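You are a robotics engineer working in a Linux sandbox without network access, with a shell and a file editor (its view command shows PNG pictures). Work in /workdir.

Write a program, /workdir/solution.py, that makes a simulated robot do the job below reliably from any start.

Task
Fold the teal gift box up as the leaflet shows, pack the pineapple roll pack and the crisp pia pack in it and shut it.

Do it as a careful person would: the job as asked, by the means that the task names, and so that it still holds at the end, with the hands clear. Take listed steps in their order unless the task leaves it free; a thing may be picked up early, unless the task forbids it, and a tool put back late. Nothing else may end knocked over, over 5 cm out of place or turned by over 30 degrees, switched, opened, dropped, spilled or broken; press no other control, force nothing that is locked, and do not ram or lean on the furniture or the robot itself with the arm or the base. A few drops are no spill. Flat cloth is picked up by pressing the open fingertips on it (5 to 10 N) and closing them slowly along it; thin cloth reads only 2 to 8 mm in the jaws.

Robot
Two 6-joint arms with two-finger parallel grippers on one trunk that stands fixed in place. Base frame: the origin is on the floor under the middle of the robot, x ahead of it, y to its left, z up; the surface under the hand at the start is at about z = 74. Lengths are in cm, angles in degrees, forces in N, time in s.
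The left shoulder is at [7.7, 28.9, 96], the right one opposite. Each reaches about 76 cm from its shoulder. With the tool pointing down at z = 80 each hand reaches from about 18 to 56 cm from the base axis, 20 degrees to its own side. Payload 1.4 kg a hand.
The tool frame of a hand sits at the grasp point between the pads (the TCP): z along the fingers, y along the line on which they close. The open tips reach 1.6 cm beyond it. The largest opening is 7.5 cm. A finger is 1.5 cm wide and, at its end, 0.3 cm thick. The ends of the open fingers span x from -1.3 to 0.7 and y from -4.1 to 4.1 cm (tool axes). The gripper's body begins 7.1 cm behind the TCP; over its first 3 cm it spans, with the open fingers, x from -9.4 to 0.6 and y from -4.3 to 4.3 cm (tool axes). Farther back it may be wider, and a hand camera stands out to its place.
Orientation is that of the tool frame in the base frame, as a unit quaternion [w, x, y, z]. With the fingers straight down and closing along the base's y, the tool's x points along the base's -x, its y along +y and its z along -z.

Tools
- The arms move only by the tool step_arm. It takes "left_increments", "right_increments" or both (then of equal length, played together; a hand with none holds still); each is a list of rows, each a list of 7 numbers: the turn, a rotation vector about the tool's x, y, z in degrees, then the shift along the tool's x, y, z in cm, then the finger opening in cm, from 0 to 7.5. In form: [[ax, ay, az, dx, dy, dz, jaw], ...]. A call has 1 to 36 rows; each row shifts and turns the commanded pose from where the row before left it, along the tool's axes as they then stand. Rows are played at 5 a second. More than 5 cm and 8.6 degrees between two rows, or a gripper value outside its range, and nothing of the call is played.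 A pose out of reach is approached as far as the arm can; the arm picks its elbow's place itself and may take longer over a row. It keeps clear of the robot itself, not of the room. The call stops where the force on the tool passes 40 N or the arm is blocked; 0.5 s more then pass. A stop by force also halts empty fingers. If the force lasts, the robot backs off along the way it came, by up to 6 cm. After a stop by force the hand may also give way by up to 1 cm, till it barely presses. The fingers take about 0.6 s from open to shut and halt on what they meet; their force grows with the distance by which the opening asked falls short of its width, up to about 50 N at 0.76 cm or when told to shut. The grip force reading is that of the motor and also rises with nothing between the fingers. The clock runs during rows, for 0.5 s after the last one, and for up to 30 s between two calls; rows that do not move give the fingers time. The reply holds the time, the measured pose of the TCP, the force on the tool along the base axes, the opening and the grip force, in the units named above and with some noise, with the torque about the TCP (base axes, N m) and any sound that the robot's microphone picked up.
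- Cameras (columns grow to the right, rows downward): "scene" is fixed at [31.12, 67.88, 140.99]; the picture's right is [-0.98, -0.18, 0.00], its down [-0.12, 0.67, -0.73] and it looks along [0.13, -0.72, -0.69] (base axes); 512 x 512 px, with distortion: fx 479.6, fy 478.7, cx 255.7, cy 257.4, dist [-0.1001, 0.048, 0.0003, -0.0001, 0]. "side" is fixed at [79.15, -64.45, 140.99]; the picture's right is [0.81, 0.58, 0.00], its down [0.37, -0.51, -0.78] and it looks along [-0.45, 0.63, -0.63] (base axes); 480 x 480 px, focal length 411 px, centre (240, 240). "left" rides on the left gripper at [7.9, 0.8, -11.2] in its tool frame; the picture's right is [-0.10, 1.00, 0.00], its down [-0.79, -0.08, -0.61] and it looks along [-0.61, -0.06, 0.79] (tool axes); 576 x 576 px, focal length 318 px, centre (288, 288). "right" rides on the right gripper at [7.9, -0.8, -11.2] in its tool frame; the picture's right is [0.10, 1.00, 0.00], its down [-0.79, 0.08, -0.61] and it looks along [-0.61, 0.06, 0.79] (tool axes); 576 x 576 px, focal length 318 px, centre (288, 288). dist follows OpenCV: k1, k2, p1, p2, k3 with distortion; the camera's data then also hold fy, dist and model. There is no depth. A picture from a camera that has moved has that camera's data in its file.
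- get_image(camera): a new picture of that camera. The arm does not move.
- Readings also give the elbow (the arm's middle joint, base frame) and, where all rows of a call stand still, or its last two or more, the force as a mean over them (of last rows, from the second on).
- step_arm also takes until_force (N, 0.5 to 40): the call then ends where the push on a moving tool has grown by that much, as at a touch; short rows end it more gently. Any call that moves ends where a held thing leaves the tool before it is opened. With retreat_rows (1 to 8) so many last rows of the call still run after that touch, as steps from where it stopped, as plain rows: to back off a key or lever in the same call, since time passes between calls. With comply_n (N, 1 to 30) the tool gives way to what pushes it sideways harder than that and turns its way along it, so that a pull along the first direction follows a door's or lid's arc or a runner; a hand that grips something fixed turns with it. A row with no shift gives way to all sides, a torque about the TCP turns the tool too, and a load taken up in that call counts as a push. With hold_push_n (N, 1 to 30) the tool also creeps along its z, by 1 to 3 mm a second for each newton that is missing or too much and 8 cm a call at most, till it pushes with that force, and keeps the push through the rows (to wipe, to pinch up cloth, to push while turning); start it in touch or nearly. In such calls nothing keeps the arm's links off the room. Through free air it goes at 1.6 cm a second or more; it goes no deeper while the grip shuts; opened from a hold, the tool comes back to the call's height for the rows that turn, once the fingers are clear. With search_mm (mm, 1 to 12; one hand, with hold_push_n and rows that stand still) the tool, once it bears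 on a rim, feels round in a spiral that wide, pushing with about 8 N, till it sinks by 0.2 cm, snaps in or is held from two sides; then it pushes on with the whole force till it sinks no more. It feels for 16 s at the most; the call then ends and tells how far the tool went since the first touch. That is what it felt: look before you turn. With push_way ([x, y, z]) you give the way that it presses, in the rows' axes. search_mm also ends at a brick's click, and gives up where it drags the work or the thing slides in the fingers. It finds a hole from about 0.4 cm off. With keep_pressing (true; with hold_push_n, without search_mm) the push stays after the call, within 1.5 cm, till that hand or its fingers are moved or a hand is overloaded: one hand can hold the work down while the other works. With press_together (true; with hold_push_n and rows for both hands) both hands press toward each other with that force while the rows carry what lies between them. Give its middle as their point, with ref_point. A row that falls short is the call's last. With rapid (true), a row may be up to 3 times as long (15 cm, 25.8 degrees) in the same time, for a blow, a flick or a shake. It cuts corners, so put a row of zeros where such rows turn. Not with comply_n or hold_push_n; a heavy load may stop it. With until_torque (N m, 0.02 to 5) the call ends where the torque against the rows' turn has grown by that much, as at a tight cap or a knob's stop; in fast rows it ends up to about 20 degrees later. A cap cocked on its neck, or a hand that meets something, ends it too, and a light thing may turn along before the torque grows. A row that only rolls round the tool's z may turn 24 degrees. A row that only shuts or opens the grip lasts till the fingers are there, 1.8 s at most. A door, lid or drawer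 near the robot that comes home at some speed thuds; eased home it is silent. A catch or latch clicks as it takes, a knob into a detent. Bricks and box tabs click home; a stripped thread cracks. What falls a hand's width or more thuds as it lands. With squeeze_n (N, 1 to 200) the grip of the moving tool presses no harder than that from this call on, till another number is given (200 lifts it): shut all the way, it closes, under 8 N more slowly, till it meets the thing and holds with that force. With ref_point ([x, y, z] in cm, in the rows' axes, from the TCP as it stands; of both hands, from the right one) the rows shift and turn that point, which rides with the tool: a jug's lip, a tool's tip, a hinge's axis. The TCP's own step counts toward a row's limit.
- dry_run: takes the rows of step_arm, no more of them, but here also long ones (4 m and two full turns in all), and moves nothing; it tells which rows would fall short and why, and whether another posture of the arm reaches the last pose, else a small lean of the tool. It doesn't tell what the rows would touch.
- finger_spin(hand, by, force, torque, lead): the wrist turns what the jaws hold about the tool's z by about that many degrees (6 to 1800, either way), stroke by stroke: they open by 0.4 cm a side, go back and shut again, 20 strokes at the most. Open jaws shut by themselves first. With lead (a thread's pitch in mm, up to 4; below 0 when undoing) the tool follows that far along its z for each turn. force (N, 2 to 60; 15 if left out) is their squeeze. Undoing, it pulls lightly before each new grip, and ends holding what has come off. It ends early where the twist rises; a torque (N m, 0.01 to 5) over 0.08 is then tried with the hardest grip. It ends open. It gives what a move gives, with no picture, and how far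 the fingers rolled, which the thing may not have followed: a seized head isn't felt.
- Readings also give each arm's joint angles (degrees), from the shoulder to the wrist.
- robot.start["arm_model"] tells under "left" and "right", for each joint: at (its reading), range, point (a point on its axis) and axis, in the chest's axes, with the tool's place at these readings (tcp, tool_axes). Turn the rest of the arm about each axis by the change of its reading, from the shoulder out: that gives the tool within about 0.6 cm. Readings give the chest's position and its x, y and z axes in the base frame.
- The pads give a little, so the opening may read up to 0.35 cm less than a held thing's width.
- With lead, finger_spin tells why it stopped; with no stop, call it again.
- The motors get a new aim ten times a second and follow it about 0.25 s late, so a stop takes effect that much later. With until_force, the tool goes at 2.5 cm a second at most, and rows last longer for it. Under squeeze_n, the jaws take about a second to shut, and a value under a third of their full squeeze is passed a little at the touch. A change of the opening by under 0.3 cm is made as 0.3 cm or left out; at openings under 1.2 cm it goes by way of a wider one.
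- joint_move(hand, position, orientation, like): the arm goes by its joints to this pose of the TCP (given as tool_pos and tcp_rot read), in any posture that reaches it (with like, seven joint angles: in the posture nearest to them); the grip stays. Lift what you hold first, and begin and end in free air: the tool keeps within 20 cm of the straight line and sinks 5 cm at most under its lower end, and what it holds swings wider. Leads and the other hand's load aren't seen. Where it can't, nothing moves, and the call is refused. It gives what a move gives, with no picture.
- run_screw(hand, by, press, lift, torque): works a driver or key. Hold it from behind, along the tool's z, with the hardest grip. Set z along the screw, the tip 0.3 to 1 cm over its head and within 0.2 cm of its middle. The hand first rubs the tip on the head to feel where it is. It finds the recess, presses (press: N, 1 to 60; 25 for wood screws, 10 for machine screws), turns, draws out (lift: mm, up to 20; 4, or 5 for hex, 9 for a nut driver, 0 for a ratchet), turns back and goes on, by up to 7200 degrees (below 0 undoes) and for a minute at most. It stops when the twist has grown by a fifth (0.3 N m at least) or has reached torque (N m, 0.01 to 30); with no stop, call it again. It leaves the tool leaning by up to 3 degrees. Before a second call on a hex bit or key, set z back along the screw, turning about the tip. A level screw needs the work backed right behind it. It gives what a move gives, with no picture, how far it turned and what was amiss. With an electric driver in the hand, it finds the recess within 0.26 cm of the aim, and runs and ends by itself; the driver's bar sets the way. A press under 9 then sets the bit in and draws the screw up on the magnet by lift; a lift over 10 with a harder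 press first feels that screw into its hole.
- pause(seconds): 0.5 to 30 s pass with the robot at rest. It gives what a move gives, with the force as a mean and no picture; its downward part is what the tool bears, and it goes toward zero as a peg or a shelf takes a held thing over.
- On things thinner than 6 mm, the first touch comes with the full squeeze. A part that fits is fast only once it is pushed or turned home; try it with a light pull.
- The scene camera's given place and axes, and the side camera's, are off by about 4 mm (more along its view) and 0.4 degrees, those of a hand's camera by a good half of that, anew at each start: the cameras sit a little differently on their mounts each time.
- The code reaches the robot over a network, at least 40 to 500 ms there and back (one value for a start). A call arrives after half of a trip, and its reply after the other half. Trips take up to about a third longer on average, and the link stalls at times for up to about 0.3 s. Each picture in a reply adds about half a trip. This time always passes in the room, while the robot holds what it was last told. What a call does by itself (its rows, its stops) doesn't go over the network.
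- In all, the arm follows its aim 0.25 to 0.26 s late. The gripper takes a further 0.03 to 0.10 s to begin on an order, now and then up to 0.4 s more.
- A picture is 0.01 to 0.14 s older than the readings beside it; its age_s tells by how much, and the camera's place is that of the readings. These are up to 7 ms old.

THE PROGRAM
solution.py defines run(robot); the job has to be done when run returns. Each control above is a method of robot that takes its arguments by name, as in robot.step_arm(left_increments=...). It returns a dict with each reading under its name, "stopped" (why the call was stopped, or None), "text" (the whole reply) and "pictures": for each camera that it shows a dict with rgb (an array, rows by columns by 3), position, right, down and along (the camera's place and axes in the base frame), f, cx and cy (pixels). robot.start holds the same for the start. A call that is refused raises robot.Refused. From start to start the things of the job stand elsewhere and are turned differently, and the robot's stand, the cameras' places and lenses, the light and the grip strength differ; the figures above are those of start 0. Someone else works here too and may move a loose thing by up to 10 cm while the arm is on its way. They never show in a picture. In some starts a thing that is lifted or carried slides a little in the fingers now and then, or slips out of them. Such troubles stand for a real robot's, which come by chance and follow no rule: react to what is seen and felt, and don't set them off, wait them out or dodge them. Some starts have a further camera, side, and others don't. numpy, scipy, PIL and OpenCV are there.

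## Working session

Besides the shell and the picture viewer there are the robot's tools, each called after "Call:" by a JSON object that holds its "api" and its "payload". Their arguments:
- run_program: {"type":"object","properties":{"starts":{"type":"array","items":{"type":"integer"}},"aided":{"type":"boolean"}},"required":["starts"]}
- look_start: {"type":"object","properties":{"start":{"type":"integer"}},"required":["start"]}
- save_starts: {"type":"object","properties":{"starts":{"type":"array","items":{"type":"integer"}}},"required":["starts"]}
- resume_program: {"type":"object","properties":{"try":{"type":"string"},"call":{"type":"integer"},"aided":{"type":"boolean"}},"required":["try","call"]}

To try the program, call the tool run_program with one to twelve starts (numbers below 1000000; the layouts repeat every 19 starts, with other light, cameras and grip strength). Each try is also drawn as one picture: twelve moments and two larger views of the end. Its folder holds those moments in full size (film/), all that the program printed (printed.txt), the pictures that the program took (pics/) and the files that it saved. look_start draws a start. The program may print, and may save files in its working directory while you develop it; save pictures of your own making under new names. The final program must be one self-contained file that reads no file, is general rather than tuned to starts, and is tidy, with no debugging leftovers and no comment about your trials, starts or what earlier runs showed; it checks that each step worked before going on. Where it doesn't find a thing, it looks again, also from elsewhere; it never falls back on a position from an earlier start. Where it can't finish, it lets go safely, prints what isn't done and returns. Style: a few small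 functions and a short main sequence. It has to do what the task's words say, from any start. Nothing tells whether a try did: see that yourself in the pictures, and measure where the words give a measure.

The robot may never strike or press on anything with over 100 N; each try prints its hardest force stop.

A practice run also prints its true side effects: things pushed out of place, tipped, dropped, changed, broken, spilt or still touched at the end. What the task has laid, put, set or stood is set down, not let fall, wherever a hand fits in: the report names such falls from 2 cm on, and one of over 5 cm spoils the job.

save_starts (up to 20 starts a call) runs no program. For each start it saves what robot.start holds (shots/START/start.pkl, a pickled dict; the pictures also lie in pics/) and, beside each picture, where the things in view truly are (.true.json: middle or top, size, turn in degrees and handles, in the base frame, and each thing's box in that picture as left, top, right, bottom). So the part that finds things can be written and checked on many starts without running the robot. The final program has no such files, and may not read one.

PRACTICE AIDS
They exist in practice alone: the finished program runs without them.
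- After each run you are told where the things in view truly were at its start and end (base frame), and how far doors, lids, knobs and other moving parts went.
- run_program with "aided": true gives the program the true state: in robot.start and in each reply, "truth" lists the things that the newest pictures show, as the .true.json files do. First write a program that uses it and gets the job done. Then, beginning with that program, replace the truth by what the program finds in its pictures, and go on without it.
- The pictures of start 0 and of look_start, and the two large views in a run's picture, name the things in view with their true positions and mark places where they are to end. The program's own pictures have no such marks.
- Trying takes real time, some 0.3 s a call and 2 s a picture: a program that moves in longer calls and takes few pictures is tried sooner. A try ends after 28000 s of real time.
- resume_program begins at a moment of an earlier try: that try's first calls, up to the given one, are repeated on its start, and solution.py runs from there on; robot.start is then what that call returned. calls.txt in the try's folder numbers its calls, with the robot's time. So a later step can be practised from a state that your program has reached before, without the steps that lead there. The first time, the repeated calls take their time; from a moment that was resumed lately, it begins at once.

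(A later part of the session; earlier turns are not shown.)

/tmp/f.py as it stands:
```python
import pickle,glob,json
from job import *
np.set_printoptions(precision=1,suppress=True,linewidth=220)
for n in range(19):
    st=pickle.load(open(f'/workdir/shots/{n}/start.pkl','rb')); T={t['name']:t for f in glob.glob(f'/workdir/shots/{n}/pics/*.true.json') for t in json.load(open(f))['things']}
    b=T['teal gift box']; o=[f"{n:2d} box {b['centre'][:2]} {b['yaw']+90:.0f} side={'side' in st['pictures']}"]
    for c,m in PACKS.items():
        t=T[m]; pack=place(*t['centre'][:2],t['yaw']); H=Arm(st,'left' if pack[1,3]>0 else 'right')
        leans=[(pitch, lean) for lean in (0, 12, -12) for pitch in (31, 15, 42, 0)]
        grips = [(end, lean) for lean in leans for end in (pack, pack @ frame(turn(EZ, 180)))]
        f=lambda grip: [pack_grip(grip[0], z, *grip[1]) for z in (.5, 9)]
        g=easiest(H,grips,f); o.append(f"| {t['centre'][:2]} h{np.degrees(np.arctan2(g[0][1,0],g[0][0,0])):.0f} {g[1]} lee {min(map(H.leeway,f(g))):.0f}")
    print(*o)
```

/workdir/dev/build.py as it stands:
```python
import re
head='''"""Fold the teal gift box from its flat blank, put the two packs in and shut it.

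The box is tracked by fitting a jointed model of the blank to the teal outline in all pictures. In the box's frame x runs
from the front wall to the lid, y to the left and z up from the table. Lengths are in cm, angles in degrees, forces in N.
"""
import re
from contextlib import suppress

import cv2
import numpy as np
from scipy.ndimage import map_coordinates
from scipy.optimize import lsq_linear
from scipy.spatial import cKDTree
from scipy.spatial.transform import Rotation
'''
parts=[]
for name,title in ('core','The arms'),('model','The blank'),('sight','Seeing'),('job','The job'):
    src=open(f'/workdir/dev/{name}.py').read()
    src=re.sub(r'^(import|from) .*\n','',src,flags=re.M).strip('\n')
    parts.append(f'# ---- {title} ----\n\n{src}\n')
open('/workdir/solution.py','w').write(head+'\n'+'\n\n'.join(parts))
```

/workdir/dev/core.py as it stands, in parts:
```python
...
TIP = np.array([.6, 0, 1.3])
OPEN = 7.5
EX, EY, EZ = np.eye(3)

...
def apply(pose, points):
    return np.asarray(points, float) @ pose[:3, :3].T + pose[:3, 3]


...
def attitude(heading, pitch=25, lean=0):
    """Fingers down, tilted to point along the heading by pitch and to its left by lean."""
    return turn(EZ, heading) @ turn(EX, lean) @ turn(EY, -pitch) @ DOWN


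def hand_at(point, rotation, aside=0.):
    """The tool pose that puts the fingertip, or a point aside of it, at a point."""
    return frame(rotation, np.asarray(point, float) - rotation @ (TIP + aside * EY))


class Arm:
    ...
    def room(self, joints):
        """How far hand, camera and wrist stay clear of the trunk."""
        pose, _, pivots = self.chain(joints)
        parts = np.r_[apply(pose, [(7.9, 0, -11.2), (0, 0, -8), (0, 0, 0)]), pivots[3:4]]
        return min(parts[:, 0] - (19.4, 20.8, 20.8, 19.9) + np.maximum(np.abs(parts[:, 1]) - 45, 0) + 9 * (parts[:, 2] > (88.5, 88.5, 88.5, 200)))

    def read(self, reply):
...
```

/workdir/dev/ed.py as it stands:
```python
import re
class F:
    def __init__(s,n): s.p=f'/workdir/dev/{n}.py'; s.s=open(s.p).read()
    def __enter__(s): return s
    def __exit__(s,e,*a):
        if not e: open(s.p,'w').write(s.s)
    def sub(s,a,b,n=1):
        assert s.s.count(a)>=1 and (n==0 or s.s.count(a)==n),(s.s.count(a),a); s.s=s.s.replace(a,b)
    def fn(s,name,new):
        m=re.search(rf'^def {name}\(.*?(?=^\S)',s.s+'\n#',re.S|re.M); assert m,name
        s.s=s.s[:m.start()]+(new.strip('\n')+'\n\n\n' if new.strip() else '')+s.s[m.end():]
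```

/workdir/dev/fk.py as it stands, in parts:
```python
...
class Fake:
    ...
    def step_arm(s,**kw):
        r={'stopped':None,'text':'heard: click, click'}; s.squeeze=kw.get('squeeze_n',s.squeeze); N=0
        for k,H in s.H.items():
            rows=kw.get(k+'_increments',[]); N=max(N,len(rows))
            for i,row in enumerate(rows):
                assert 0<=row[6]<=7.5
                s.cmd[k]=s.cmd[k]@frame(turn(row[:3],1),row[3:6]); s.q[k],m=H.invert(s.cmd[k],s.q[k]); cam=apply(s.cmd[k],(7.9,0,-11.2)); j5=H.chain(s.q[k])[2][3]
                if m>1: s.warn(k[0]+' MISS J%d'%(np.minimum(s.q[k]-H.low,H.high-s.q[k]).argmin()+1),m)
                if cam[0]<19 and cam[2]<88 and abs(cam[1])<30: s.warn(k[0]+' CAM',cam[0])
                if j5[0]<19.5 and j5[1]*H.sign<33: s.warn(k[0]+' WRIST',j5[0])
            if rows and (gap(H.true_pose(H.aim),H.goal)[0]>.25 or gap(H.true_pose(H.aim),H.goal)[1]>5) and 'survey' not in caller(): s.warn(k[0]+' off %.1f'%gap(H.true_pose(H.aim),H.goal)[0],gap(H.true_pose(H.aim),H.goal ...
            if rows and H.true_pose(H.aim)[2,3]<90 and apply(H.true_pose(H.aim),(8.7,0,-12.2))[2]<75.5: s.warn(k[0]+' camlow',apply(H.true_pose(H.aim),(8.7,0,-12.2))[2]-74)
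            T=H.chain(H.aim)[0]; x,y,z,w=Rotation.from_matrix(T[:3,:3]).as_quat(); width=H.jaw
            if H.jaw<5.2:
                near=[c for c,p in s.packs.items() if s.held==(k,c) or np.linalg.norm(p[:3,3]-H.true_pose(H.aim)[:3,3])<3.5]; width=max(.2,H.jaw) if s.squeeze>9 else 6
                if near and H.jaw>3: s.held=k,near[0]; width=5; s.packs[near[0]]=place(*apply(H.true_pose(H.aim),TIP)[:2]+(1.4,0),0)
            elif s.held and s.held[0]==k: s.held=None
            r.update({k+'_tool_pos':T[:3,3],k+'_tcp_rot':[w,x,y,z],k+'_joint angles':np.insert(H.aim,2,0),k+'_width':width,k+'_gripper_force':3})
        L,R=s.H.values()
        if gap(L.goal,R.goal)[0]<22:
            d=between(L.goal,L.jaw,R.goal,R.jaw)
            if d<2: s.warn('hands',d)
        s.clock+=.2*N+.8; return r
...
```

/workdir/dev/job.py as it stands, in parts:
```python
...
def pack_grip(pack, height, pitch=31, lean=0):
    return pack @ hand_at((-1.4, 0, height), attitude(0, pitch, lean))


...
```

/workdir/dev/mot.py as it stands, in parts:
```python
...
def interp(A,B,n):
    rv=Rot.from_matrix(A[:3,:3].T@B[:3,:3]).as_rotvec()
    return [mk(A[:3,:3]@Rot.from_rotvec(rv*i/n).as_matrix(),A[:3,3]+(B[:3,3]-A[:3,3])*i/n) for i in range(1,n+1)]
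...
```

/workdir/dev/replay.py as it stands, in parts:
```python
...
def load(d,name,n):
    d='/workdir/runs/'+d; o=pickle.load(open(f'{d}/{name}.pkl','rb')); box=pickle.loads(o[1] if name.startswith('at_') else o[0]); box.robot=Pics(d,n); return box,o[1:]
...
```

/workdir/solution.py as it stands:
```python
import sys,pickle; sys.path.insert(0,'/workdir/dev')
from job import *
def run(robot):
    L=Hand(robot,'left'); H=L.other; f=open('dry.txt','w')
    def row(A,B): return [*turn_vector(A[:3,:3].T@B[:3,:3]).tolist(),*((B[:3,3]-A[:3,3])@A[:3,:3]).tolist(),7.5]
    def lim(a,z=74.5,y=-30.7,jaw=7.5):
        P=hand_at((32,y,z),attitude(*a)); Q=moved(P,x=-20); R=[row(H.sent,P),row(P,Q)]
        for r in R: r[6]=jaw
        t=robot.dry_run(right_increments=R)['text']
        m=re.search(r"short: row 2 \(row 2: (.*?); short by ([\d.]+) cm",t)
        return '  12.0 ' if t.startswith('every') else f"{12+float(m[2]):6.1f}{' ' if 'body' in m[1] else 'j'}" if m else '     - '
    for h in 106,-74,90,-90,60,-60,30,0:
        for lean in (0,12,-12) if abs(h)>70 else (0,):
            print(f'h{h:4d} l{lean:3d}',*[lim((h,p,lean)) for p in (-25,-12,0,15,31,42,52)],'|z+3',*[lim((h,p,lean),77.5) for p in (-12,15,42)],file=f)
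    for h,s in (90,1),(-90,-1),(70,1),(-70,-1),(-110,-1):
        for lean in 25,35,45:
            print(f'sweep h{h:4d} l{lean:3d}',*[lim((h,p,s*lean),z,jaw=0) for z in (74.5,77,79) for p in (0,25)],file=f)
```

View /workdir/shots/18/pics/000_side.png

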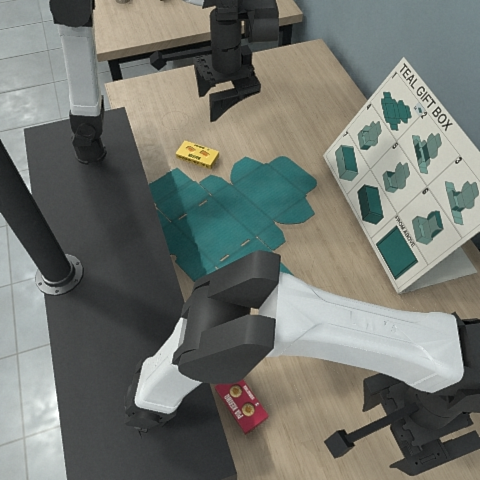

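```bash
cd /workdir; cat > /tmp/e.py <<'EOF'
from ed import *
with F('core') as f:
    f.sub('''        parts = np.r_[apply(pose, [(7.9, 0, -11.2), (0, 0, -8), (0, 0, 0)]), pivots[3:4]]
        return min(parts[:, 0] - (19.4, 20.8, 20.8, 19.9) + np.maximum(np.abs(parts[:, 1]) - 45, 0) + 9 * (parts[:, 2] > (88.5, 88.5, 88.5, 200)))
''','''        x, y, z = apply(pose, BULK[:, :3]).T
        return min(*x - BULK[:, 3] + np.maximum(np.abs(y) - 46, 0) + 4.8 * (z > 88.5), pivots[3, 0] - 19.9)
''')
    f.sub('OPEN = 7.5\n','''BULK = np.array([(7.9, 0, -11.2, 19.4), (0, 0, 0, 20.8)]  # points of the hand, each with the least x that clears the trunk
                + [(x, y, z, 19) for x, z in ((0, 1), (0, -8), (-9.4, -8)) for y in (-4.2, 4.2)])
OPEN = 7.5
''')
with F('job') as f:
    f.sub("hand_at((-1.4, 0, height), attitude(0, pitch, lean))","hand_at((np.interp(pitch, (-20, 0), (1.5, -1.4)), 0, height), attitude(0, pitch, lean))")
    f.sub("(31, 15, 42, 0)","(31, 15, 42, 0, -10, -20)")
EOF
dev/py /tmp/e.py; sed -i 's/(31, 15, 42, 0)/(31, 15, 42, 0, -10, -20)/' /tmp/f.py; dev/py /tmp/f.py | sed 's/side=True//'; sed -i 's/abs(cam\[1\])<30/abs(cam[1])<45/' dev/fk.py; time dev/py dev/fk.py 4 8 10 11 15 18 | grep -v '{}$'
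```

```text
 0 box [40.6, -2.6] 13  | [43.1, 26.3] h-55 (31, 0) lee 48 | [38.5, -33.0] h35 (31, 0) lee 30
 1 box [39.1, 0.4] -28  | [50.3, 37.1] h5 (31, 0) lee 57 | [29.6, -30.7] h-43 (15, 0) lee 7
 2 box [33.9, 9.9] -10  | [54.3, 34.4] h66 (31, 0) lee 38 | [30.1, -18.4] h-28 (0, 0) lee 12
 3 box [37.6, -14.7] 12  | [49.4, 26.7] h-61 (31, 0) lee 48 | [59.5, -35.0] h66 (31, 0) lee 13
 4 box [29.0, -3.9] -36  | [30.8, 30.5] h-60 (31, 0) lee 17 | [27.9, -35.3] h35 (0, 0) lee 5
 5 box [31.3, 11.2] 18  | [36.8, 38.0] h74 (31, 0) lee 38 | [31.4, -27.5] h88 (31, 0) lee 17
 6 box [41.7, -7.7] 7  | [47.8, 19.1] h-27 (31, 0) lee 53 | [57.2, -32.4] h-55 (31, 0) lee 41
 7 box [48.2, 6.4] -68  | [41.9, 35.2] h-12 (31, 0) lee 35 | [41.4, -30.2] h67 (31, 0) lee 40
 8 box [27.5, -6.9] 22  | [29.7, 28.3] h76 (31, 0) lee 19 | [49.8, -31.3] h34 (31, 0) lee 60
 9 box [33.3, 14.0] -15  | [38.6, 42.9] h32 (31, 0) lee 29 | [37.7, -31.3] h93 (31, 0) lee 6
10 box [32.6, 8.4] -6  | [23.6, 42.4] h67 (-20, 0) lee 6 | [40.2, -23.1] h4 (31, 0) lee 27
11 box [33.3, 8.8] 6  | [29.5, 43.4] h21 (0, 0) lee 8 | [33.8, -28.7] h-17 (15, 0) lee 13
12 box [32.6, -0.6] -54  | [53.4, 28.9] h-47 (31, 0) lee 52 | [29.5, -30.9] h-66 (31, 0) lee 17
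13 box [39.0, 6.1] 6  | [51.3, 38.8] h54 (31, 0) lee 55 | [45.7, -29.1] h-45 (31, 0) lee 53
14 box [43.9, 5.6] -18  | [61.5, 30.3] h-22 (31, 0) lee 48 | [43.2, -22.9] h22 (31, 0) lee 39
15 box [29.5, -0.8] -32  | [26.5, 34.2] h0 (-10, 0) lee 8 | [37.0, -29.8] h17 (31, 0) lee 17
16 box [29.3, 4.9] -9  | [49.7, 23.1] h-33 (31, 0) lee 58 | [43.3, -23.2] h15 (31, 0) lee 38
17 box [28.4, 9.1] -21  | [35.7, 41.0] h84 (31, 0) lee 40 | [52.5, -18.5] h98 (31, 0) lee 16
18 box [28.0, 8.9] 22  | [30.9, 32.3] h-43 (15, 0) lee 12 | [21.3, -30.7] h-74 (-20, -12) lee -5
4 t=833 dq4 [2, 1] {'bend_tuck:566 r off 0.1': 5.2, 'guide_tuck:601 r off 0.1': 5.2, 'guide_tuck:602 r off 0.1': 5.2, 'guide_tuck:603 r off 0.2': 8.2}
8 t=826 dq4 [-1, 3] {'bend_tuck:566 r off 0.1': 5.8, 'guide_tuck:601 r off 0.1': 5.8, 'guide_tuck:602 r off 0.1': 5.8, 'guide_tuck:603 r off 0.2': 8.5}
11 t=829 dq4 [-2, 2] {'guide_tuck:603 r off 0.2': 7.5}
15 t=827 dq4 [-2, 1] {'guide_tuck:603 r off 0.2': 7.8}
18 t=836 dq4 [-4, 2] {'guide_tuck:603 r off 0.2': 6.9}
real	0m26.644s
user	0m49.002s
sys	0m0.139s
```

```bash
cd /workdir; cat > /tmp/e.py <<'EOF'
from ed import *
with F('core') as f:
    f.sub("[(x, y, z, 19) for x, z in ((0, 1), (0, -8), (-9.4, -8)) for y in (-4.2, 4.2)]","[(x, y, z, least) for x, z, least in ((0, 1, 17), (0, -7, 18.9), (-9.4, -8, 18.9)) for y in (-4.2, 4.2)]")
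EOF
dev/py /tmp/e.py; dev/py /tmp/f.py | sed 's/side=True//' | tail -1; cat > /tmp/g.py <<'EOF'
import pickle
from job import *
np.set_printoptions(precision=1,suppress=True,linewidth=220)
D=pickle.load(open('/tmp/D.pkl','rb'))
st=pickle.load(open('/workdir/shots/4/start.pkl','rb')); A={s:Arm(st,s) for s in('left','right')}
r=np.array([(A[d['side']].room(d['q']),*d['tcp'],*d['a'],*d['cam'],*d['j5']) for d in D if d['hit']]); print(np.percentile(r[:,0],[0,5,25,50,75,90,95,100])); print(r[r[:,0]>.7])
EOF
dev/py /tmp/g.py; dev/harness
```

```text
18 box [28.0, 8.9] 22  | [30.9, 32.3] h-43 (15, 0) lee 12 | [21.3, -30.7] h-74 (-20, -12) lee 3
[-17.5  -9.6  -5.6  -2.   -0.6  -0.2   0.1   1.8]
[[  0.8  18.5  33.3  89.7 -94.5  12.4  -7.2  20.4  43.3  98.8  21.8  32.6 114. ]
 [  1.8  24.6  28.1  81.2 108.3  -3.8   1.7  27.2  21.5  92.9  23.5  33.5 104.8]
 [  1.4  22.9  27.   80.1 107.7   6.7   9.6  27.3  18.8  90.2  26.3  30.2 104.2]
 [  1.   22.   27.4  81.5  73.1   1.2   1.   19.8  19.5  92.5  23.5  31.2 105.6]]
import sys; sys.path.insert(0,'/workdir/dev')
import hz
from job import *
def run(robot): hz.drive(robot)
```

Call:
{"api": "run_program", "payload": {"starts": [4,18,12,15,10,3], "aided": true}}

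```text
start 4: the program ran to its end; ended at 1274 s after 660 calls; force stops 0; side effects: none; picture: runs/111_start4/film.png
truly, at the start (base frame, cm): teal gift box middle [29.0, -3.9, 74.1], turned -126.0 degrees; pineapple roll pack middle [30.8, 30.5, 74.9], turned -60.0 degrees; teal gift box inside top [29.3, -4.2, 74.3], turned -126.0 degrees; crisp pia pack middle [27.9, -35.3, 74.9], turned -145.0 degrees; teal gift box left front ear middle [28.2, 9.9, 74.1], turned to -0.0 degrees (shut 90.0, open 0.0); teal gift box front wall middle [21.8, 1.4, 74.1], turned to 0.0 degrees (shut 90.0, open 0.0); teal gift box left outer wall middle [35.8, 5.3, 74.1], turned to -0.0 degrees (shut 90.0, open 0.0); teal gift box right back ear middle [29.8, -17.7, 74.1], turned to 0.0 degrees (shut 90.0, open 0.0); teal gift box right lid wing middle [37.8, -22.1, 74.1], turned to 0.0 degrees (shut 90.0, open 0.0); teal gift box left wall top middle [37.8, 8.0, 74.1], turned to 0.0 degrees (shut 90.0, open 0.0); teal gift box left inner wall middle [39.8, 10.7, 74.1], turned to 0.0 degrees (shut 90.0, open 0.0); teal gift box right wall top middle [20.2, -15.8, 74.1], turned to 0.0 degrees (shut 90.0, open 0.0); teal gift box right outer wall middle [22.2, -13.1, 74.1], turned to -0.0 degrees (shut 90.0, open 0.0); teal gift box lid middle [43.3, -14.5, 74.1], turned to -0.0 degrees (shut 90.0, open 0.0); teal gift box back wall middle [36.2, -9.2, 74.1], turned to -0.0 degrees (shut 90.0, open 0.0); teal gift box left back ear middle [42.4, -0.6, 74.1], turned to 0.0 degrees (shut 90.0, open 0.0)
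truly, at the end (base frame, cm): teal gift box middle [37.5, 3.1, 74.1], turned -86.0 degrees; pineapple roll pack middle [38.2, 3.3, 75.2], turned 6.0 degrees; teal gift box inside top [37.9, 3.2, 74.3], turned -86.0 degrees; crisp pia pack middle [38.2, 3.2, 77.0], turned -175.0 degrees; teal gift box left lid wing middle [40.5, 10.4, 86.1], turned to 95.7 degrees (shut 90.0, open 0.0); teal gift box left wall top middle [36.9, 11.1, 80.3], turned to 85.7 degrees (shut 90.0, open 0.0); teal gift box tuck flap middle [41.0, 3.4, 93.3], turned to 53.3 degrees (shut 90.0, open 0.0); teal gift box left outer wall middle [36.9, 11.4, 77.2], turned to 89.6 degrees (shut 90.0, open 0.0); teal gift box left inner wall middle [36.9, 10.7, 77.3], turned to 93.6 degrees (shut 90.0, open 0.0); teal gift box right lid wing middle [41.6, -3.6, 86.1], turned to 95.7 degrees (shut 90.0, open 0.0); teal gift box lid middle [43.3, 3.6, 86.0], turned to 0.9 degrees (shut 90.0, open 0.0); teal gift box right wall top middle [38.1, -4.9, 80.3], turned to 87.9 degrees (shut 90.0, open 0.0); teal gift box right front ear middle [34.8, -5.1, 77.1], turned to 89.5 degrees (shut 90.0, open 0.0); teal gift box right outer wall middle [38.2, -5.2, 77.2], turned to 89.5 degrees (shut 90.0, open 0.0); teal gift box right inner wall middle [38.1, -4.5, 77.3], turned to 91.5 degrees (shut 90.0, open 0.0); teal gift box front wall middle [31.6, 2.7, 77.2], turned to 89.5 degrees (shut 90.0, open 0.0)
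truly, parts that move: teal gift box left front ear turns from 90 (shut) to 0 (open) degrees: -0 at the start, -24.9 to 156 on the way, 89.5 at the end; teal gift box front wall turns from 90 (shut) to 0 (open) degrees: 0 at the start, 0 to 146.9 on the way, 89.5 at the end; teal gift box left outer wall turns from 90 (shut) to 0 (open) degrees: -0 at the start, -0.1 to 90.4 on the way, 89.6 at the end; teal gift box right back ear turns from 90 (shut) to 0 (open) degrees: 0 at the start, -22.6 to 156.4 on the way, 89.5 at the end; teal gift box right lid wing turns from 90 (shut) to 0 (open) degrees: 0 at the start, -4.7 to 172 on the way, 95.7 at the end; teal gift box left wall top turns from 90 (shut) to 0 (open) degrees: 0 at the start, 0 to 99.1 on the way, 85.7 at the end; teal gift box left inner wall turns from 90 (shut) to 0 (open) degrees: 0 at the start, 0 to 108.8 on the way, 93.6 at the end; teal gift box right wall top turns from 90 (shut) to 0 (open) degrees: 0 at the start, 0 to 98.2 on the way, 87.9 at the end
Trouble while trying to shut the lid: the tuck flap has slipped from the finger
Trouble while trying to shut the lid: the tuck flap is not between the fingers
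STOP in close_box could not shut the lid

start 18: the program ran to its end; ended at 1214 s after 664 calls; force stops 0; side effects: none; picture: runs/111_start18/film.png
truly, at the start (base frame, cm): teal gift box middle [28.0, 8.9, 74.1], turned -68.0 degrees; pineapple roll pack middle [30.9, 32.3, 74.9], turned 137.0 degrees; teal gift box inside top [28.4, 9.1, 74.3], turned -68.0 degrees; crisp pia pack middle [21.3, -30.7, 74.9], turned 106.0 degrees; teal gift box left back ear middle [32.1, 22.1, 74.1], turned to 0.0 degrees (shut 90.0, open 0.0); teal gift box left lid wing middle [40.9, 24.5, 74.1], turned to 0.0 degrees (shut 90.0, open 0.0); teal gift box left outer wall middle [23.6, 19.5, 74.1], turned to -0.0 degrees (shut 90.0, open 0.0); teal gift box left wall top middle [22.4, 22.6, 74.1], turned to 0.0 degrees (shut 90.0, open 0.0); teal gift box left inner wall middle [21.1, 25.7, 74.1], turned to 0.0 degrees (shut 90.0, open 0.0); teal gift box back wall middle [36.3, 12.4, 74.1], turned to -0.0 degrees (shut 90.0, open 0.0); teal gift box lid middle [44.4, 15.7, 74.1], turned to -0.0 degrees (shut 90.0, open 0.0); teal gift box left front ear middle [15.8, 15.4, 74.1], turned to -0.0 degrees (shut 90.0, open 0.0); teal gift box tuck flap middle [52.2, 18.9, 74.1], turned to -0.0 degrees (shut 90.0, open 0.0); teal gift box front wall middle [19.8, 5.5, 74.1], turned to 0.0 degrees (shut 90.0, open 0.0); teal gift box right back ear middle [40.2, 2.5, 74.1], turned to 0.0 degrees (shut 90.0, open 0.0); teal gift box right lid wing middle [48.1, 7.0, 74.1], turned to 0.0 degrees (shut 90.0, open 0.0)
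truly, at the end (base frame, cm): teal gift box right wall top middle [40.6, -8.0, 80.3], turned to 85.3 degrees (shut 90.0, open 0.0); teal gift box left wall top middle [42.0, 7.9, 80.3], turned to 82.2 degrees (shut 90.0, open 0.0); teal gift box right outer wall middle [40.6, -8.4, 77.2], turned to 89.6 degrees (shut 90.0, open 0.0); teal gift box left outer wall middle [42.1, 8.3, 77.2], turned to 89.6 degrees (shut 90.0, open 0.0); teal gift box right inner wall middle [40.6, -7.6, 77.3], turned to 94.0 degrees (shut 90.0, open 0.0); teal gift box left inner wall middle [42.0, 7.6, 77.3], turned to 97.1 degrees (shut 90.0, open 0.0); teal gift box lid middle [41.3, 0.0, 80.0], turned to 91.1 degrees (shut 90.0, open 0.0); teal gift box front wall middle [35.4, 0.5, 77.2], turned to 89.2 degrees (shut 90.0, open 0.0); teal gift box back wall middle [47.1, -0.6, 77.2], turned to 91.2 degrees (shut 90.0, open 0.0)
truly, parts that move: teal gift box left back ear turns from 90 (shut) to 0 (open) degrees: 0 at the start, -25.9 to 162.7 on the way, 89.5 at the end; teal gift box left lid wing turns from 90 (shut) to 0 (open) degrees: 0 at the start, 0 to 172 on the way, 95 at the end; teal gift box left outer wall turns from 90 (shut) to 0 (open) degrees: -0 at the start, -0.1 to 90.4 on the way, 89.6 at the end; teal gift box left wall top turns from 90 (shut) to 0 (open) degrees: 0 at the start, 0 to 98.7 on the way, 82.2 at the end; teal gift box left inner wall turns from 90 (shut) to 0 (open) degrees: 0 at the start, 0 to 109.8 on the way, 97.1 at the end; teal gift box back wall turns from 90 (shut) to 0 (open) degrees: -0 at the start, -0 to 146.9 on the way, 91.2 at the end; teal gift box lid turns from 90 (shut) to 0 (open) degrees: -0 at the start, -2.4 to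 91.1 on the way, 91.1 at the end; teal gift box left front ear turns from 90 (shut) to 0 (open) degrees: -0 at the start, -26.6 to 152.1 on the way, 89.5 at the end

start 12: the program ran to its end; ended at 968 s after 673 calls; force stops 0; side effects: none; picture: runs/111_start12/film.png
truly, at the start (base frame, cm): teal gift box middle [32.6, -0.6, 74.1], turned -144.0 degrees; pineapple roll pack middle [53.4, 28.9, 74.9], turned -47.0 degrees; teal gift box inside top [32.8, -1.0, 74.3], turned -144.0 degrees; crisp pia pack middle [29.5, -30.9, 74.9], turned -66.0 degrees; teal gift box left front ear middle [36.0, 12.7, 74.1], turned to -0.0 degrees (shut 90.0, open 0.0); teal gift box front wall middle [27.4, 6.6, 74.1], turned to 0.0 degrees (shut 90.0, open 0.0); teal gift box left outer wall middle [41.8, 6.0, 74.1], turned to -0.0 degrees (shut 90.0, open 0.0); teal gift box left wall top middle [44.6, 8.0, 74.1], turned to 0.0 degrees (shut 90.0, open 0.0); teal gift box left inner wall middle [47.3, 9.9, 74.1], turned to 0.0 degrees (shut 90.0, open 0.0); teal gift box right outer wall middle [23.3, -7.3, 74.1], turned to -0.0 degrees (shut 90.0, open 0.0); teal gift box right wall top middle [20.5, -9.3, 74.1], turned to -0.0 degrees (shut 90.0, open 0.0); teal gift box right front ear middle [18.8, 0.3, 74.1], turned to -0.0 degrees (shut 90.0, open 0.0); teal gift box right back ear middle [29.1, -14.0, 74.1], turned to 0.0 degrees (shut 90.0, open 0.0); teal gift box right inner wall middle [17.8, -11.2, 74.1], turned to -0.0 degrees (shut 90.0, open 0.0); teal gift box left back ear middle [46.3, -1.6, 74.1], turned to 0.0 degrees (shut 90.0, open 0.0); teal gift box back wall middle [37.8, -7.9, 74.1], turned to -0.0 degrees (shut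 90.0, open 0.0)
truly, at the end (base frame, cm): teal gift box left wall top middle [43.2, 10.8, 80.3], turned to 83.4 degrees (shut 90.0, open 0.0); teal gift box left outer wall middle [43.2, 11.2, 77.2], turned to 89.6 degrees (shut 90.0, open 0.0); teal gift box left lid wing middle [43.3, 9.9, 77.8], turned to 92.6 degrees (shut 90.0, open 0.0); teal gift box left inner wall middle [43.2, 10.5, 77.3], turned to 95.9 degrees (shut 90.0, open 0.0); teal gift box right wall top middle [43.6, -5.2, 80.3], turned to 83.3 degrees (shut 90.0, open 0.0); teal gift box lid middle [43.4, 2.8, 80.0], turned to 91.0 degrees (shut 90.0, open 0.0); teal gift box right outer wall middle [43.6, -5.5, 77.2], turned to 89.6 degrees (shut 90.0, open 0.0); teal gift box right inner wall middle [43.6, -4.8, 77.3], turned to 96.0 degrees (shut 90.0, open 0.0); teal gift box front wall middle [37.5, 2.7, 77.2], turned to 89.2 degrees (shut 90.0, open 0.0); teal gift box back wall middle [49.2, 3.0, 77.2], turned to 91.2 degrees (shut 90.0, open 0.0)
truly, parts that move: teal gift box left front ear turns from 90 (shut) to 0 (open) degrees: -0 at the start, -27.4 to 156.8 on the way, 89.5 at the end; teal gift box front wall turns from 90 (shut) to 0 (open) degrees: 0 at the start, 0 to 147.7 on the way, 89.2 at the end; teal gift box left outer wall turns from 90 (shut) to 0 (open) degrees: -0 at the start, -0.1 to 90.4 on the way, 89.6 at the end; teal gift box left wall top turns from 90 (shut) to 0 (open) degrees: 0 at the start, 0 to 99 on the way, 83.4 at the end; teal gift box left inner wall turns from 90 (shut) to 0 (open) degrees: 0 at the start, 0 to 97 on the way, 95.9 at the end; teal gift box right outer wall turns from 90 (shut) to 0 (open) degrees: -0 at the start, -0.4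 to 90.4 on the way, 89.6 at the end; teal gift box right wall top turns from 90 (shut) to 0 (open) degrees: -0 at the start, -0 to 99 on the way, 83.3 at the end; teal gift box right front ear turns from 90 (shut) to 0 (open) degrees: -0 at the start, -27.3 to 158.4 on the way, 89.5 at the end

start 15: the program ran to its end; ended at 1117 s after 701 calls; force stops 0; side effects: none; picture: runs/111_start15/film.png
truly, at the start (base frame, cm): teal gift box middle [29.5, -0.8, 74.1], turned -122.0 degrees; pineapple roll pack middle [26.5, 34.2, 74.9], turned 0.0 degrees; teal gift box inside top [29.8, -1.0, 74.3], turned -122.0 degrees; crisp pia pack middle [37.0, -29.8, 74.9], turned -163.0 degrees; teal gift box right back ear middle [31.4, -14.5, 74.1], turned to 0.0 degrees (shut 90.0, open 0.0); teal gift box back wall middle [37.1, -5.5, 74.1], turned to -0.0 degrees (shut 90.0, open 0.0); teal gift box right outer wall middle [23.5, -10.5, 74.1], turned to -0.0 degrees (shut 90.0, open 0.0); teal gift box right wall top middle [21.7, -13.4, 74.1], turned to 0.0 degrees (shut 90.0, open 0.0); teal gift box right lid wing middle [39.7, -18.2, 74.1], turned to 0.0 degrees (shut 90.0, open 0.0); teal gift box right inner wall middle [19.9, -16.2, 74.1], turned to 0.0 degrees (shut 90.0, open 0.0); teal gift box lid middle [44.6, -10.2, 74.1], turned to -0.0 degrees (shut 90.0, open 0.0); teal gift box right front ear middle [16.4, -5.2, 74.1], turned to -0.0 degrees (shut 90.0, open 0.0); teal gift box left front ear middle [27.6, 12.9, 74.1], turned to -0.0 degrees (shut 90.0, open 0.0); teal gift box front wall middle [21.9, 3.9, 74.1], turned to 0.0 degrees (shut 90.0, open 0.0); teal gift box left back ear middle [42.6, 3.6, 74.1], turned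 to 0.0 degrees (shut 90.0, open 0.0); teal gift box left outer wall middle [35.5, 8.9, 74.1], turned to -0.0 degrees (shut 90.0, open 0.0)
truly, at the end (base frame, cm): teal gift box middle [47.0, 2.4, 74.1], turned -94.0 degrees; pineapple roll pack middle [47.4, 2.6, 75.2], turned -3.0 degrees; teal gift box inside top [47.4, 2.3, 74.3], turned -94.0 degrees; crisp pia pack middle [47.5, 2.3, 77.0], turned 177.0 degrees; teal gift box left lid wing middle [48.3, 9.4, 84.0], turned to 92.4 degrees (shut 90.0, open 0.0); teal gift box tuck flap middle [44.1, 2.5, 89.6], turned to 65.3 degrees (shut 90.0, open 0.0); teal gift box left wall top middle [47.5, 10.4, 80.3], turned to 85.2 degrees (shut 90.0, open 0.0); teal gift box right lid wing middle [47.4, -4.8, 84.0], turned to 92.6 degrees (shut 90.0, open 0.0); teal gift box right wall top middle [46.5, -5.7, 80.3], turned to 88.2 degrees (shut 90.0, open 0.0); teal gift box left outer wall middle [47.5, 10.7, 77.2], turned to 89.6 degrees (shut 90.0, open 0.0); teal gift box left inner wall middle [47.4, 10.0, 77.3], turned to 94.1 degrees (shut 90.0, open 0.0); teal gift box right outer wall middle [46.5, -6.0, 77.2], turned to 89.5 degrees (shut 90.0, open 0.0); teal gift box lid middle [49.8, 2.2, 85.1], turned to 31.8 degrees (shut 90.0, open 0.0); teal gift box right inner wall middle [46.5, -5.3, 77.3], turned to 91.2 degrees (shut 90.0, open 0.0); teal gift box front wall middle [41.1, 2.7, 77.2], turned to 89.6 degrees (shut 90.0, open 0.0); teal gift box back wall middle [52.8, 2.0, 77.2], turned to 90.3 degrees (shut 90.0, open 0.0)
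truly, parts that move: teal gift box right back ear turns from 90 (shut) to 0 (open) degrees: 0 at the start, -22 to 161.8 on the way, 89.5 at the end; teal gift box back wall turns from 90 (shut) to 0 (open) degrees: -0 at the start, -0 to 146 on the way, 90.3 at the end; teal gift box right outer wall turns from 90 (shut) to 0 (open) degrees: -0 at the start, -0.7 to 90.4 on the way, 89.5 at the end; teal gift box right wall top turns from 90 (shut) to 0 (open) degrees: 0 at the start, 0 to 99 on the way, 88.2 at the end; teal gift box right lid wing turns from 90 (shut) to 0 (open) degrees: 0 at the start, -4.7 to 172 on the way, 92.6 at the end; teal gift box right inner wall turns from 90 (shut) to 0 (open) degrees: 0 at the start, 0 to 106.2 on the way, 91.2 at the end; teal gift box lid turns from 90 (shut) to 0 (open) degrees: -0 at the start, -2.2 to 58.1 on the way, 31.8 at the end; teal gift box right front ear turns from 90 (shut) to 0 (open) degrees: -0 at the start, -26.7 to 155.1 on the way, 89.5 at the end
Trouble while trying to shut the lid: the tuck flap has slipped from the finger
Trouble while trying to shut the lid: the tuck flap has slipped from the finger
STOP in close_box could not shut the lid

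start 10: the program ran to its end; ended at 1058 s after 667 calls; force stops 0; side effects: none; picture: runs/111_start10/film.png
truly, at the start (base frame, cm): teal gift box middle [32.6, 8.4, 74.1], turned -96.0 degrees; pineapple roll pack middle [23.6, 42.4, 74.9], turned 67.0 degrees; teal gift box inside top [33.0, 8.3, 74.3], turned -96.0 degrees; crisp pia pack middle [40.2, -23.1, 74.9], turned -176.0 degrees; teal gift box right wall top middle [31.0, -6.3, 74.1], turned to 0.0 degrees (shut 90.0, open 0.0); teal gift box right inner wall middle [30.6, -9.6, 74.1], turned to 0.0 degrees (shut 90.0, open 0.0); teal gift box right outer wall middle [31.4, -3.0, 74.1], turned to -0.0 degrees (shut 90.0, open 0.0); teal gift box right front ear middle [22.7, -1.2, 74.1], turned to -0.0 degrees (shut 90.0, open 0.0); teal gift box right back ear middle [40.2, -3.2, 74.1], turned to 0.0 degrees (shut 90.0, open 0.0); teal gift box left wall top middle [34.2, 23.1, 74.1], turned to 0.0 degrees (shut 90.0, open 0.0); teal gift box left outer wall middle [33.9, 19.7, 74.1], turned to -0.0 degrees (shut 90.0, open 0.0); teal gift box left inner wall middle [34.6, 26.4, 74.1], turned to 0.0 degrees (shut 90.0, open 0.0); teal gift box front wall middle [23.8, 9.3, 74.1], turned to 0.0 degrees (shut 90.0, open 0.0); teal gift box left front ear middle [25.0, 19.9, 74.1], turned to -0.0 degrees (shut 90.0, open 0.0); teal gift box left back ear middle [42.6, 17.9, 74.1], turned to 0.0 degrees (shut 90.0, open 0.0); teal gift box back wall middle [41.5, 7.4, 74.1], turned to -0.0 degrees (shut 90.0, open 0.0)
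truly, at the end (base frame, cm): teal gift box left wall top middle [44.0, 9.4, 80.3], turned to 82.1 degrees (shut 90.0, open 0.0); teal gift box right wall top middle [42.2, -6.6, 80.3], turned to 80.0 degrees (shut 90.0, open 0.0); teal gift box left outer wall middle [44.0, 9.7, 77.2], turned to 89.6 degrees (shut 90.0, open 0.0); teal gift box left inner wall middle [43.9, 9.0, 77.3], turned to 97.2 degrees (shut 90.0, open 0.0); teal gift box left lid wing middle [43.9, 8.4, 77.8], turned to 94.4 degrees (shut 90.0, open 0.0); teal gift box right outer wall middle [42.1, -6.9, 77.2], turned to 89.6 degrees (shut 90.0, open 0.0); teal gift box right inner wall middle [42.2, -6.2, 77.4], turned to 99.2 degrees (shut 90.0, open 0.0); teal gift box lid middle [43.1, 1.4, 80.0], turned to 91.1 degrees (shut 90.0, open 0.0); teal gift box front wall middle [37.2, 2.0, 77.2], turned to 89.2 degrees (shut 90.0, open 0.0); gift box leaflet middle [71.9, 10.0, 87.3], turned -90.0 degrees
truly, parts that move: teal gift box right wall top turns from 90 (shut) to 0 (open) degrees: 0 at the start, 0 to 99.1 on the way, 80 at the end; teal gift box right inner wall turns from 90 (shut) to 0 (open) degrees: 0 at the start, 0 to 100.8 on the way, 99.2 at the end; teal gift box right outer wall turns from 90 (shut) to 0 (open) degrees: -0 at the start, -0.1 to 90.4 on the way, 89.6 at the end; teal gift box right front ear turns from 90 (shut) to 0 (open) degrees: -0 at the start, -26 to 154.1 on the way, 89.5 at the end; teal gift box right back ear turns from 90 (shut) to 0 (open) degrees: 0 at the start, -23.2 to 160.4 on the way, 89.5 at the end; teal gift box left wall top turns from 90 (shut) to 0 (open) degrees: 0 at the start, 0 to 99.2 on the way, 82.1 at the end; teal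 gift box left outer wall turns from 90 (shut) to 0 (open) degrees: -0 at the start, -0.1 to 90.4 on the way, 89.6 at the end; teal gift box left inner wall turns from 90 (shut) to 0 (open) degrees: 0 at the start, 0 to 98.9 on the way, 97.2 at the end

start 3: the program ran to its end; ended at 1266 s after 718 calls; force stops 0; side effects: none; picture: runs/111_start3/film.png
truly, at the start (base frame, cm): teal gift box middle [37.6, -14.7, 74.1], turned -78.0 degrees; pineapple roll pack middle [49.4, 26.7, 74.9], turned -61.0 degrees; teal gift box inside top [38.0, -14.6, 74.3], turned -78.0 degrees; crisp pia pack middle [59.5, -35.0, 74.9], turned -114.0 degrees; teal gift box right front ear middle [31.1, -26.8, 74.1], turned to -0.0 degrees (shut 90.0, open 0.0); teal gift box front wall middle [28.9, -16.5, 74.1], turned to 0.0 degrees (shut 90.0, open 0.0); teal gift box right outer wall middle [39.9, -25.8, 74.1], turned to -0.0 degrees (shut 90.0, open 0.0); teal gift box right wall top middle [40.6, -29.1, 74.1], turned to 0.0 degrees (shut 90.0, open 0.0); teal gift box right inner wall middle [41.3, -32.4, 74.1], turned to 0.0 degrees (shut 90.0, open 0.0); teal gift box right back ear middle [48.4, -23.2, 74.1], turned to 0.0 degrees (shut 90.0, open 0.0); teal gift box left front ear middle [26.8, -6.1, 74.1], turned to -0.0 degrees (shut 90.0, open 0.0); teal gift box back wall middle [46.4, -12.8, 74.1], turned to -0.0 degrees (shut 90.0, open 0.0); teal gift box left outer wall middle [35.3, -3.5, 74.1], turned to -0.0 degrees (shut 90.0, open 0.0); teal gift box left wall top middle [34.6, -0.2, 74.1], turned to 0.0 degrees (shut 90.0, open 0.0); teal gift box left back ear middle [44.1, -2.5, 74.1], turned to 0.0 degrees (shut 90.0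, open 0.0); teal gift box right lid wing middle [57.0, -20.3, 74.1], turned to 0.0 degrees (shut 90.0, open 0.0)
truly, at the end (base frame, cm): teal gift box middle [41.5, 6.5, 74.1], turned -100.0 degrees; pineapple roll pack middle [41.9, 7.0, 75.2], turned -9.0 degrees; teal gift box inside top [41.9, 6.4, 74.3], turned -100.0 degrees; crisp pia pack middle [42.1, 6.5, 77.0], turned 171.0 degrees; teal gift box left lid wing middle [43.4, 13.3, 83.9], turned to 93.7 degrees (shut 90.0, open 0.0); teal gift box tuck flap middle [38.6, 7.0, 88.8], turned to 80.6 degrees (shut 90.0, open 0.0); teal gift box left wall top middle [42.8, 14.4, 80.3], turned to 86.7 degrees (shut 90.0, open 0.0); teal gift box left front ear middle [39.6, 14.9, 77.1], turned to 89.5 degrees (shut 90.0, open 0.0); teal gift box left outer wall middle [42.9, 14.7, 77.2], turned to 89.6 degrees (shut 90.0, open 0.0); teal gift box lid middle [44.1, 6.0, 85.1], turned to 32.1 degrees (shut 90.0, open 0.0); teal gift box left inner wall middle [42.7, 14.0, 77.3], turned to 92.6 degrees (shut 90.0, open 0.0); teal gift box front wall middle [35.6, 7.5, 77.2], turned to 89.6 degrees (shut 90.0, open 0.0); teal gift box right lid wing middle [41.0, -0.8, 83.9], turned to 88.2 degrees (shut 90.0, open 0.0); teal gift box right wall top middle [40.1, -1.4, 80.3], turned to 85.8 degrees (shut 90.0, open 0.0); teal gift box back wall middle [47.2, 5.5, 77.2], turned to 90.9 degrees (shut 90.0, open 0.0); teal gift box right outer wall middle [40.1, -1.7, 77.2], turned to 89.6 degrees (shut 90.0, open 0.0)
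truly, parts that move: teal gift box right front ear turns from 90 (shut) to 0 (open) degrees: -0 at the start, -27.2 to 150.2 on the way, 89.5 at the end; teal gift box front wall turns from 90 (shut) to 0 (open) degrees: 0 at the start, 0 to 147.7 on the way, 89.6 at the end; teal gift box right outer wall turns from 90 (shut) to 0 (open) degrees: -0 at the start, -0.1 to 90.4 on the way, 89.6 at the end; teal gift box right wall top turns from 90 (shut) to 0 (open) degrees: 0 at the start, 0 to 98.6 on the way, 85.8 at the end; teal gift box right inner wall turns from 90 (shut) to 0 (open) degrees: 0 at the start, 0 to 105.3 on the way, 93.5 at the end; teal gift box right back ear turns from 90 (shut) to 0 (open) degrees: 0 at the start, -22.9 to 165.5 on the way, 89.5 at the end; teal gift box left front ear turns from 90 (shut) to 0 (open) degrees: -0 at the start, -27.6 to 154.8 on the way, 89.5 at the end; teal gift box back wall turns from 90 (shut) to 0 (open) degrees: -0 at the start, -0 to 146.5 on the way, 90.9 at the end
Trouble while trying to stand the front wall up: right hand out of reach, approached as far as the arm can: row 1 (row 1: the arm can't take that pose from this posture; short by 0.0 cm and 4.0 degrees)
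Trouble while trying to shut the lid: the tuck flap has slipped from the finger
Trouble while trying to shut the lid: the tuck flap has slipped from the finger
STOP in close_box could not shut the lid
```

```bash
cd /workdir; for s in 4 15 3 18 12 10; do echo "--- $s"; sed -n '/== close_box/,$p' runs/111_start$s/log.txt | grep -E '^(#|==|!)' | sed -E 's/ (L|R)(T|I)=[^ ]*//g; s/shut_lid>//; s/ q[01]\.[0-9]*//' | cut -c1-150; done
```

```text
--- 4
== close_box after call 600 t=1140.5
#606 bend_tuck>hold_tuck:530 [44.4  0.2 -3.9] d[-0.1  0.4  0.1] LW=95. RW=97. tk=4.
#613 guide_tuck>bend_tuck:569 [44.8  0.3 -3.5] d[-0.2  0.4 -0.5] LW=95. RW=97. tk=88.
#629 guide_tuck:613 [ 38.1   0.5 -11.5] d[ 1.4 -0.  -6.5] tilt 26.0 lid=-33/-5 LW=95. RW=97. tk=117/112
#641 close_box:641 [36.9  1.2 -4.9] d[-0.2  0.4 -0.9] lid=-33/0 LW=95?. RW=96?. tk=117?/53
#657 close_box:641 [37.3  3.5  5. ] d[-0.2  0.4  1. ] lid=-33/1 LW=94?. RW=96?. tk=117?/53
== STOP could not shut the lid
--- 15
== close_box after call 587 t=900.4
#593 bend_tuck>hold_tuck:530 [44.4  0.7 -2.5] d[-0.1  0.1  0.5] LW=91. RW=94. tk=5.
#600 guide_tuck>bend_tuck:569 [44.8  0.8 -1.7] d[-0.2  0.   0.3] LW=91. RW=95. tk=109?/86
#616 guide_tuck:613 [44.8  0.8 -1.3] d[-0.2 -0.1  0.7] lid=14. LW=91. RW=95. tk=118.
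#623 guide_tuck:613 [43.8  1.4 -1.2] d[-0.3 -0.1  0.8] lid=23. LW=92. RW=95. tk=114/129
#629 guide_tuck>back_up:588 [43.3  1.5 -3. ] d[-0.3 -0.1 -0. ] lid=23. LW=92. RW=95. tk=114/130
#636 guide_tuck:613 [42.7  2.4 -2.3] d[-0.3 -0.   0.7] lid=41/37 LW=92. RW=95. tk=121?/133
#643 guide_tuck:613 [42.4  3.2 -1.9] d[-0.2 -0.   0.1] lid=63/58 LW=92. RW=95. tk=110/130
#655 close_box:641 [41.9  3.2 -4.3] d[-0.1 -0.1 -0.3] lid=34/31 LW=98?/92 RW=93?. tk=-7/80
#663 bend_tuck>hold_tuck:530 [43.1  4.5 -4.3] d[-0.3  0.1  0.7] lid=36. LW=98/92 RW=93. tk=77/47
#670 guide_tuck>bend_tuck:569 [46.4  5.4 -4.5] d[ 0.2 -0.  -0.5] tilt 6.0 lid=18/24 LW=98/92 RW=94. tk=119/68
#686 guide_tuck:613 [46.8  2.3 -3.3] d[-0.2 -0.   0.7] lid=33. LW=98/92 RW=94. tk=123?/64
#698 close_box:641 [46.8  2.3 -3.1] d[-0.2 -0.1  0.9] lid=33. LW=100?/92 RW=95?/93 tk=66.
== STOP could not shut the lid
--- 3
== close_box after call 588 t=1028.0
#593 bend_tuck>hold_tuck:530 [44.1  1.8  2.9] d[0.  0.1 0.9] LW=93. RW=93. tk=5.
#600 guide_tuck>bend_tuck:569 [44.2  1.7  4. ] d[ 0.1  0.1 -0. ] tilt 2.0 LW=93. RW=94. tk=93?/88
#616 guide_tuck:613 [44.1  1.7  3.2] d[-0.   0.1  0.2] lid=14/12 LW=94. RW=94. tk=123.
#623 guide_tuck:613 [42.8  1.9  3.9] d[-0.1  0.1 -0.1] lid=20. LW=94. RW=94. tk=114/133
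#629 guide_tuck>back_up:588 [41.9  1.9  1.7] d[-0.   0.2  0.7] lid=20/16 LW=94. RW=94. tk=114/134
#636 guide_tuck:613 [41.   2.1  1.8] d[-0.1  0.  -0.2] lid=33/30 LW=94. RW=94. tk=125?/134
#648 close_box:641 [40.7  1.9 -0.9] d[0.1 0.1 0.1] lid=17. LW=99?/94 RW=93?. tk=35/81
#656 bend_tuck>hold_tuck:530 [40.8  3.8 -2. ] d[0.  0.2 0. ] lid=14. LW=99/94 RW=93. tk=80/71
#662 guide_tuck>bend_tuck:569 [42.3  5.8 -1.8] d[0.2 0.1 0.2] tilt 3.0 lid=8/11 LW=99/94 RW=94. tk=119/77
#676 guide_tuck:613 [43.6  5.7 -3. ] d[ 0.1  0.1 -0. ] lid=21. LW=99/94 RW=94/88 tk=109.
#682 guide_tuck:613 [43.5  5.8 -3.1] d[ 0.   0.2 -0.1] lid=35. LW=99/94 RW=94/88 tk=120/123
#689 guide_tuck>back_up:588 [43.4  5.8 -4.5] d[0.1 0.1 0.5] lid=36/29 LW=99/94 RW=94/88 tk=120/128
#696 guide_tuck:613 [42.9  6.  -5.5] d[0.  0.1 0.5] lid=47/43 LW=99/94 RW=94/88 tk=114/131
#703 guide_tuck:613 [42.8  6.1 -6. ] d[0.1 0.  0. ] lid=64/58 LW=99/94 RW=94/88 tk=120?/130
#715 close_box:641 [ 41.5   6.6 -10. ] d[ 0.   0.1 -0. ] lid=35/32 LW=103?/94 RW=103?/88 tk=-10/81
== STOP could not shut the lid
--- 18
== close_box after call 590 t=1060.9
#596 bend_tuck>hold_tuck:530 [44.3 -0.3 -1.7] d[0.1 0.2 0.3] LW=95. RW=96. tk=4.
#603 guide_tuck>bend_tuck:569 [44.8 -0.1 -1.1] d[ 0.1  0.2 -0.1] LW=95. RW=96. tk=91?/86
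#619 guide_tuck:613 [44.8 -0.4 -0.6] d[0.  0.2 0.4] lid=12. LW=96. RW=96. tk=122/125
#626 guide_tuck:613 [43.4 -0.4 -1.1] d[ 0.1  0.2 -0.1] lid=20/17 LW=95. RW=96. tk=111/135
#632 guide_tuck>back_up:588 [42.6 -0.3 -3.5] d[ 0.1  0.1 -0.5] lid=20/17 LW=96. RW=96. tk=112/135
#639 guide_tuck:613 [41.8 -0.1 -4.3] d[ 0.   0.1 -0.3] lid=40/34 LW=96. RW=96. tk=127/134
#646 guide_tuck:613 [41.3  0.3 -5.1] d[ 0.   0.3 -0.1] lid=52/49 LW=96. RW=96. tk=113/134
#651 close_box>shut_lid:629 [41.4  0.2 -5.7] d[ 0.1  0.2 -0.7] lid=70/64 LW=96. RW=96. tk=89/116
#661 close_box>shut_lid:637 [41.5  0.1 -5.7] d[ 0.2  0.1 -0.7] lid=108/91 LW=96. RW=96. tk=73/88
== end after call 664 t=1211.8
--- 12
== close_box after call 603 t=850.6
#609 bend_tuck>hold_tuck:530 [43.7  2.7  2.1] d[0.1 0.1 0.1] LW=91. RW=97. tk=5.
#616 guide_tuck>bend_tuck:569 [43.8  2.7  3.2] d[0.2 0.2 0.2] LW=91. RW=97. tk=87.
#632 guide_tuck:613 [43.7  2.7  3. ] d[ 0.  -0.1  0. ] lid=13. LW=92. RW=98. tk=115.
#639 guide_tuck:613 [43.8  2.8  3.3] d[ 0.1 -0.   0.3] lid=33. LW=92. RW=98/95 tk=116.
#645 guide_tuck>back_up:588 [43.7  2.7  2.6] d[ 0.1 -0.1  0.6] lid=33. LW=92. RW=98/95 tk=116/119
#650 guide_tuck:613 [43.7  2.7  2.7] d[ 0.1 -0.1  0.7] lid=53/50 LW=92. RW=98/95 tk=118?.
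#655 guide_tuck:613 [43.6  2.8  2.8] d[ 0.  -0.   0.8] lid=66. LW=92. RW=98/95 tk=112?/119
#660 close_box>shut_lid:629 [43.7  2.7  2.5] d[ 0.1 -0.1  0.5] lid=70. LW=92. RW=98/95 tk=102?.
#670 close_box>shut_lid:637 [43.5  2.8  1.5] d[ 0.1 -0.   0.5] lid=107/91 LW=92. RW=98/95 tk=76/88
== end after call 673 t=967.5
--- 10
== close_box after call 591 t=921.2
#597 bend_tuck>hold_tuck:530 [45.6  0.5 -3.3] d[-0.6  0.1 -0.3] LW=94. RW=94. tk=5.
#604 guide_tuck>bend_tuck:569 [45.9  0.5 -1.7] d[-0.3  0.2  0.3] tilt 3.0 LW=94. RW=94. tk=90.
#620 guide_tuck:613 [45.7  0.4 -2.1] d[-0.7  0.  -0.1] lid=21. LW=95. RW=94. tk=123.
#627 guide_tuck:613 [44.6  0.7 -1.9] d lid=24. LW=95. RW=94. tk=113/132
#633 guide_tuck>back_up:588 [43.8  0.7 -4.3] d[-0.6  0.1 -0.3] lid=24/21 LW=95. RW=94. tk=113/132
#640 guide_tuck:613 [43.2  1.1 -4.1] d[-0.6  0.  -0.1] lid=37/32 LW=95. RW=94. tk=120?/134
#647 guide_tuck:613 [42.6  1.4 -5.2] d[-0.6  0.  -0.2] lid=54/48 LW=95. RW=94. tk=114/133
! #651 close_box>shut_lid:628 stopped in row 4 (left hand): the held thing left the tool; the commanded pose is now the measured one []
#654 close_box>shut_lid:629 [42.5  1.5 -6.5] d[-0.6  0.1 -0.5] lid=66/61 LW=95. RW=94. tk=94?/117
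#664 close_box>shut_lid:637 [42.5  1.4 -6.9] d[-0.6  0.  -0.9] lid=108/91 LW=95. RW=94. tk=76/88
== end after call 667 t=1056.9
```

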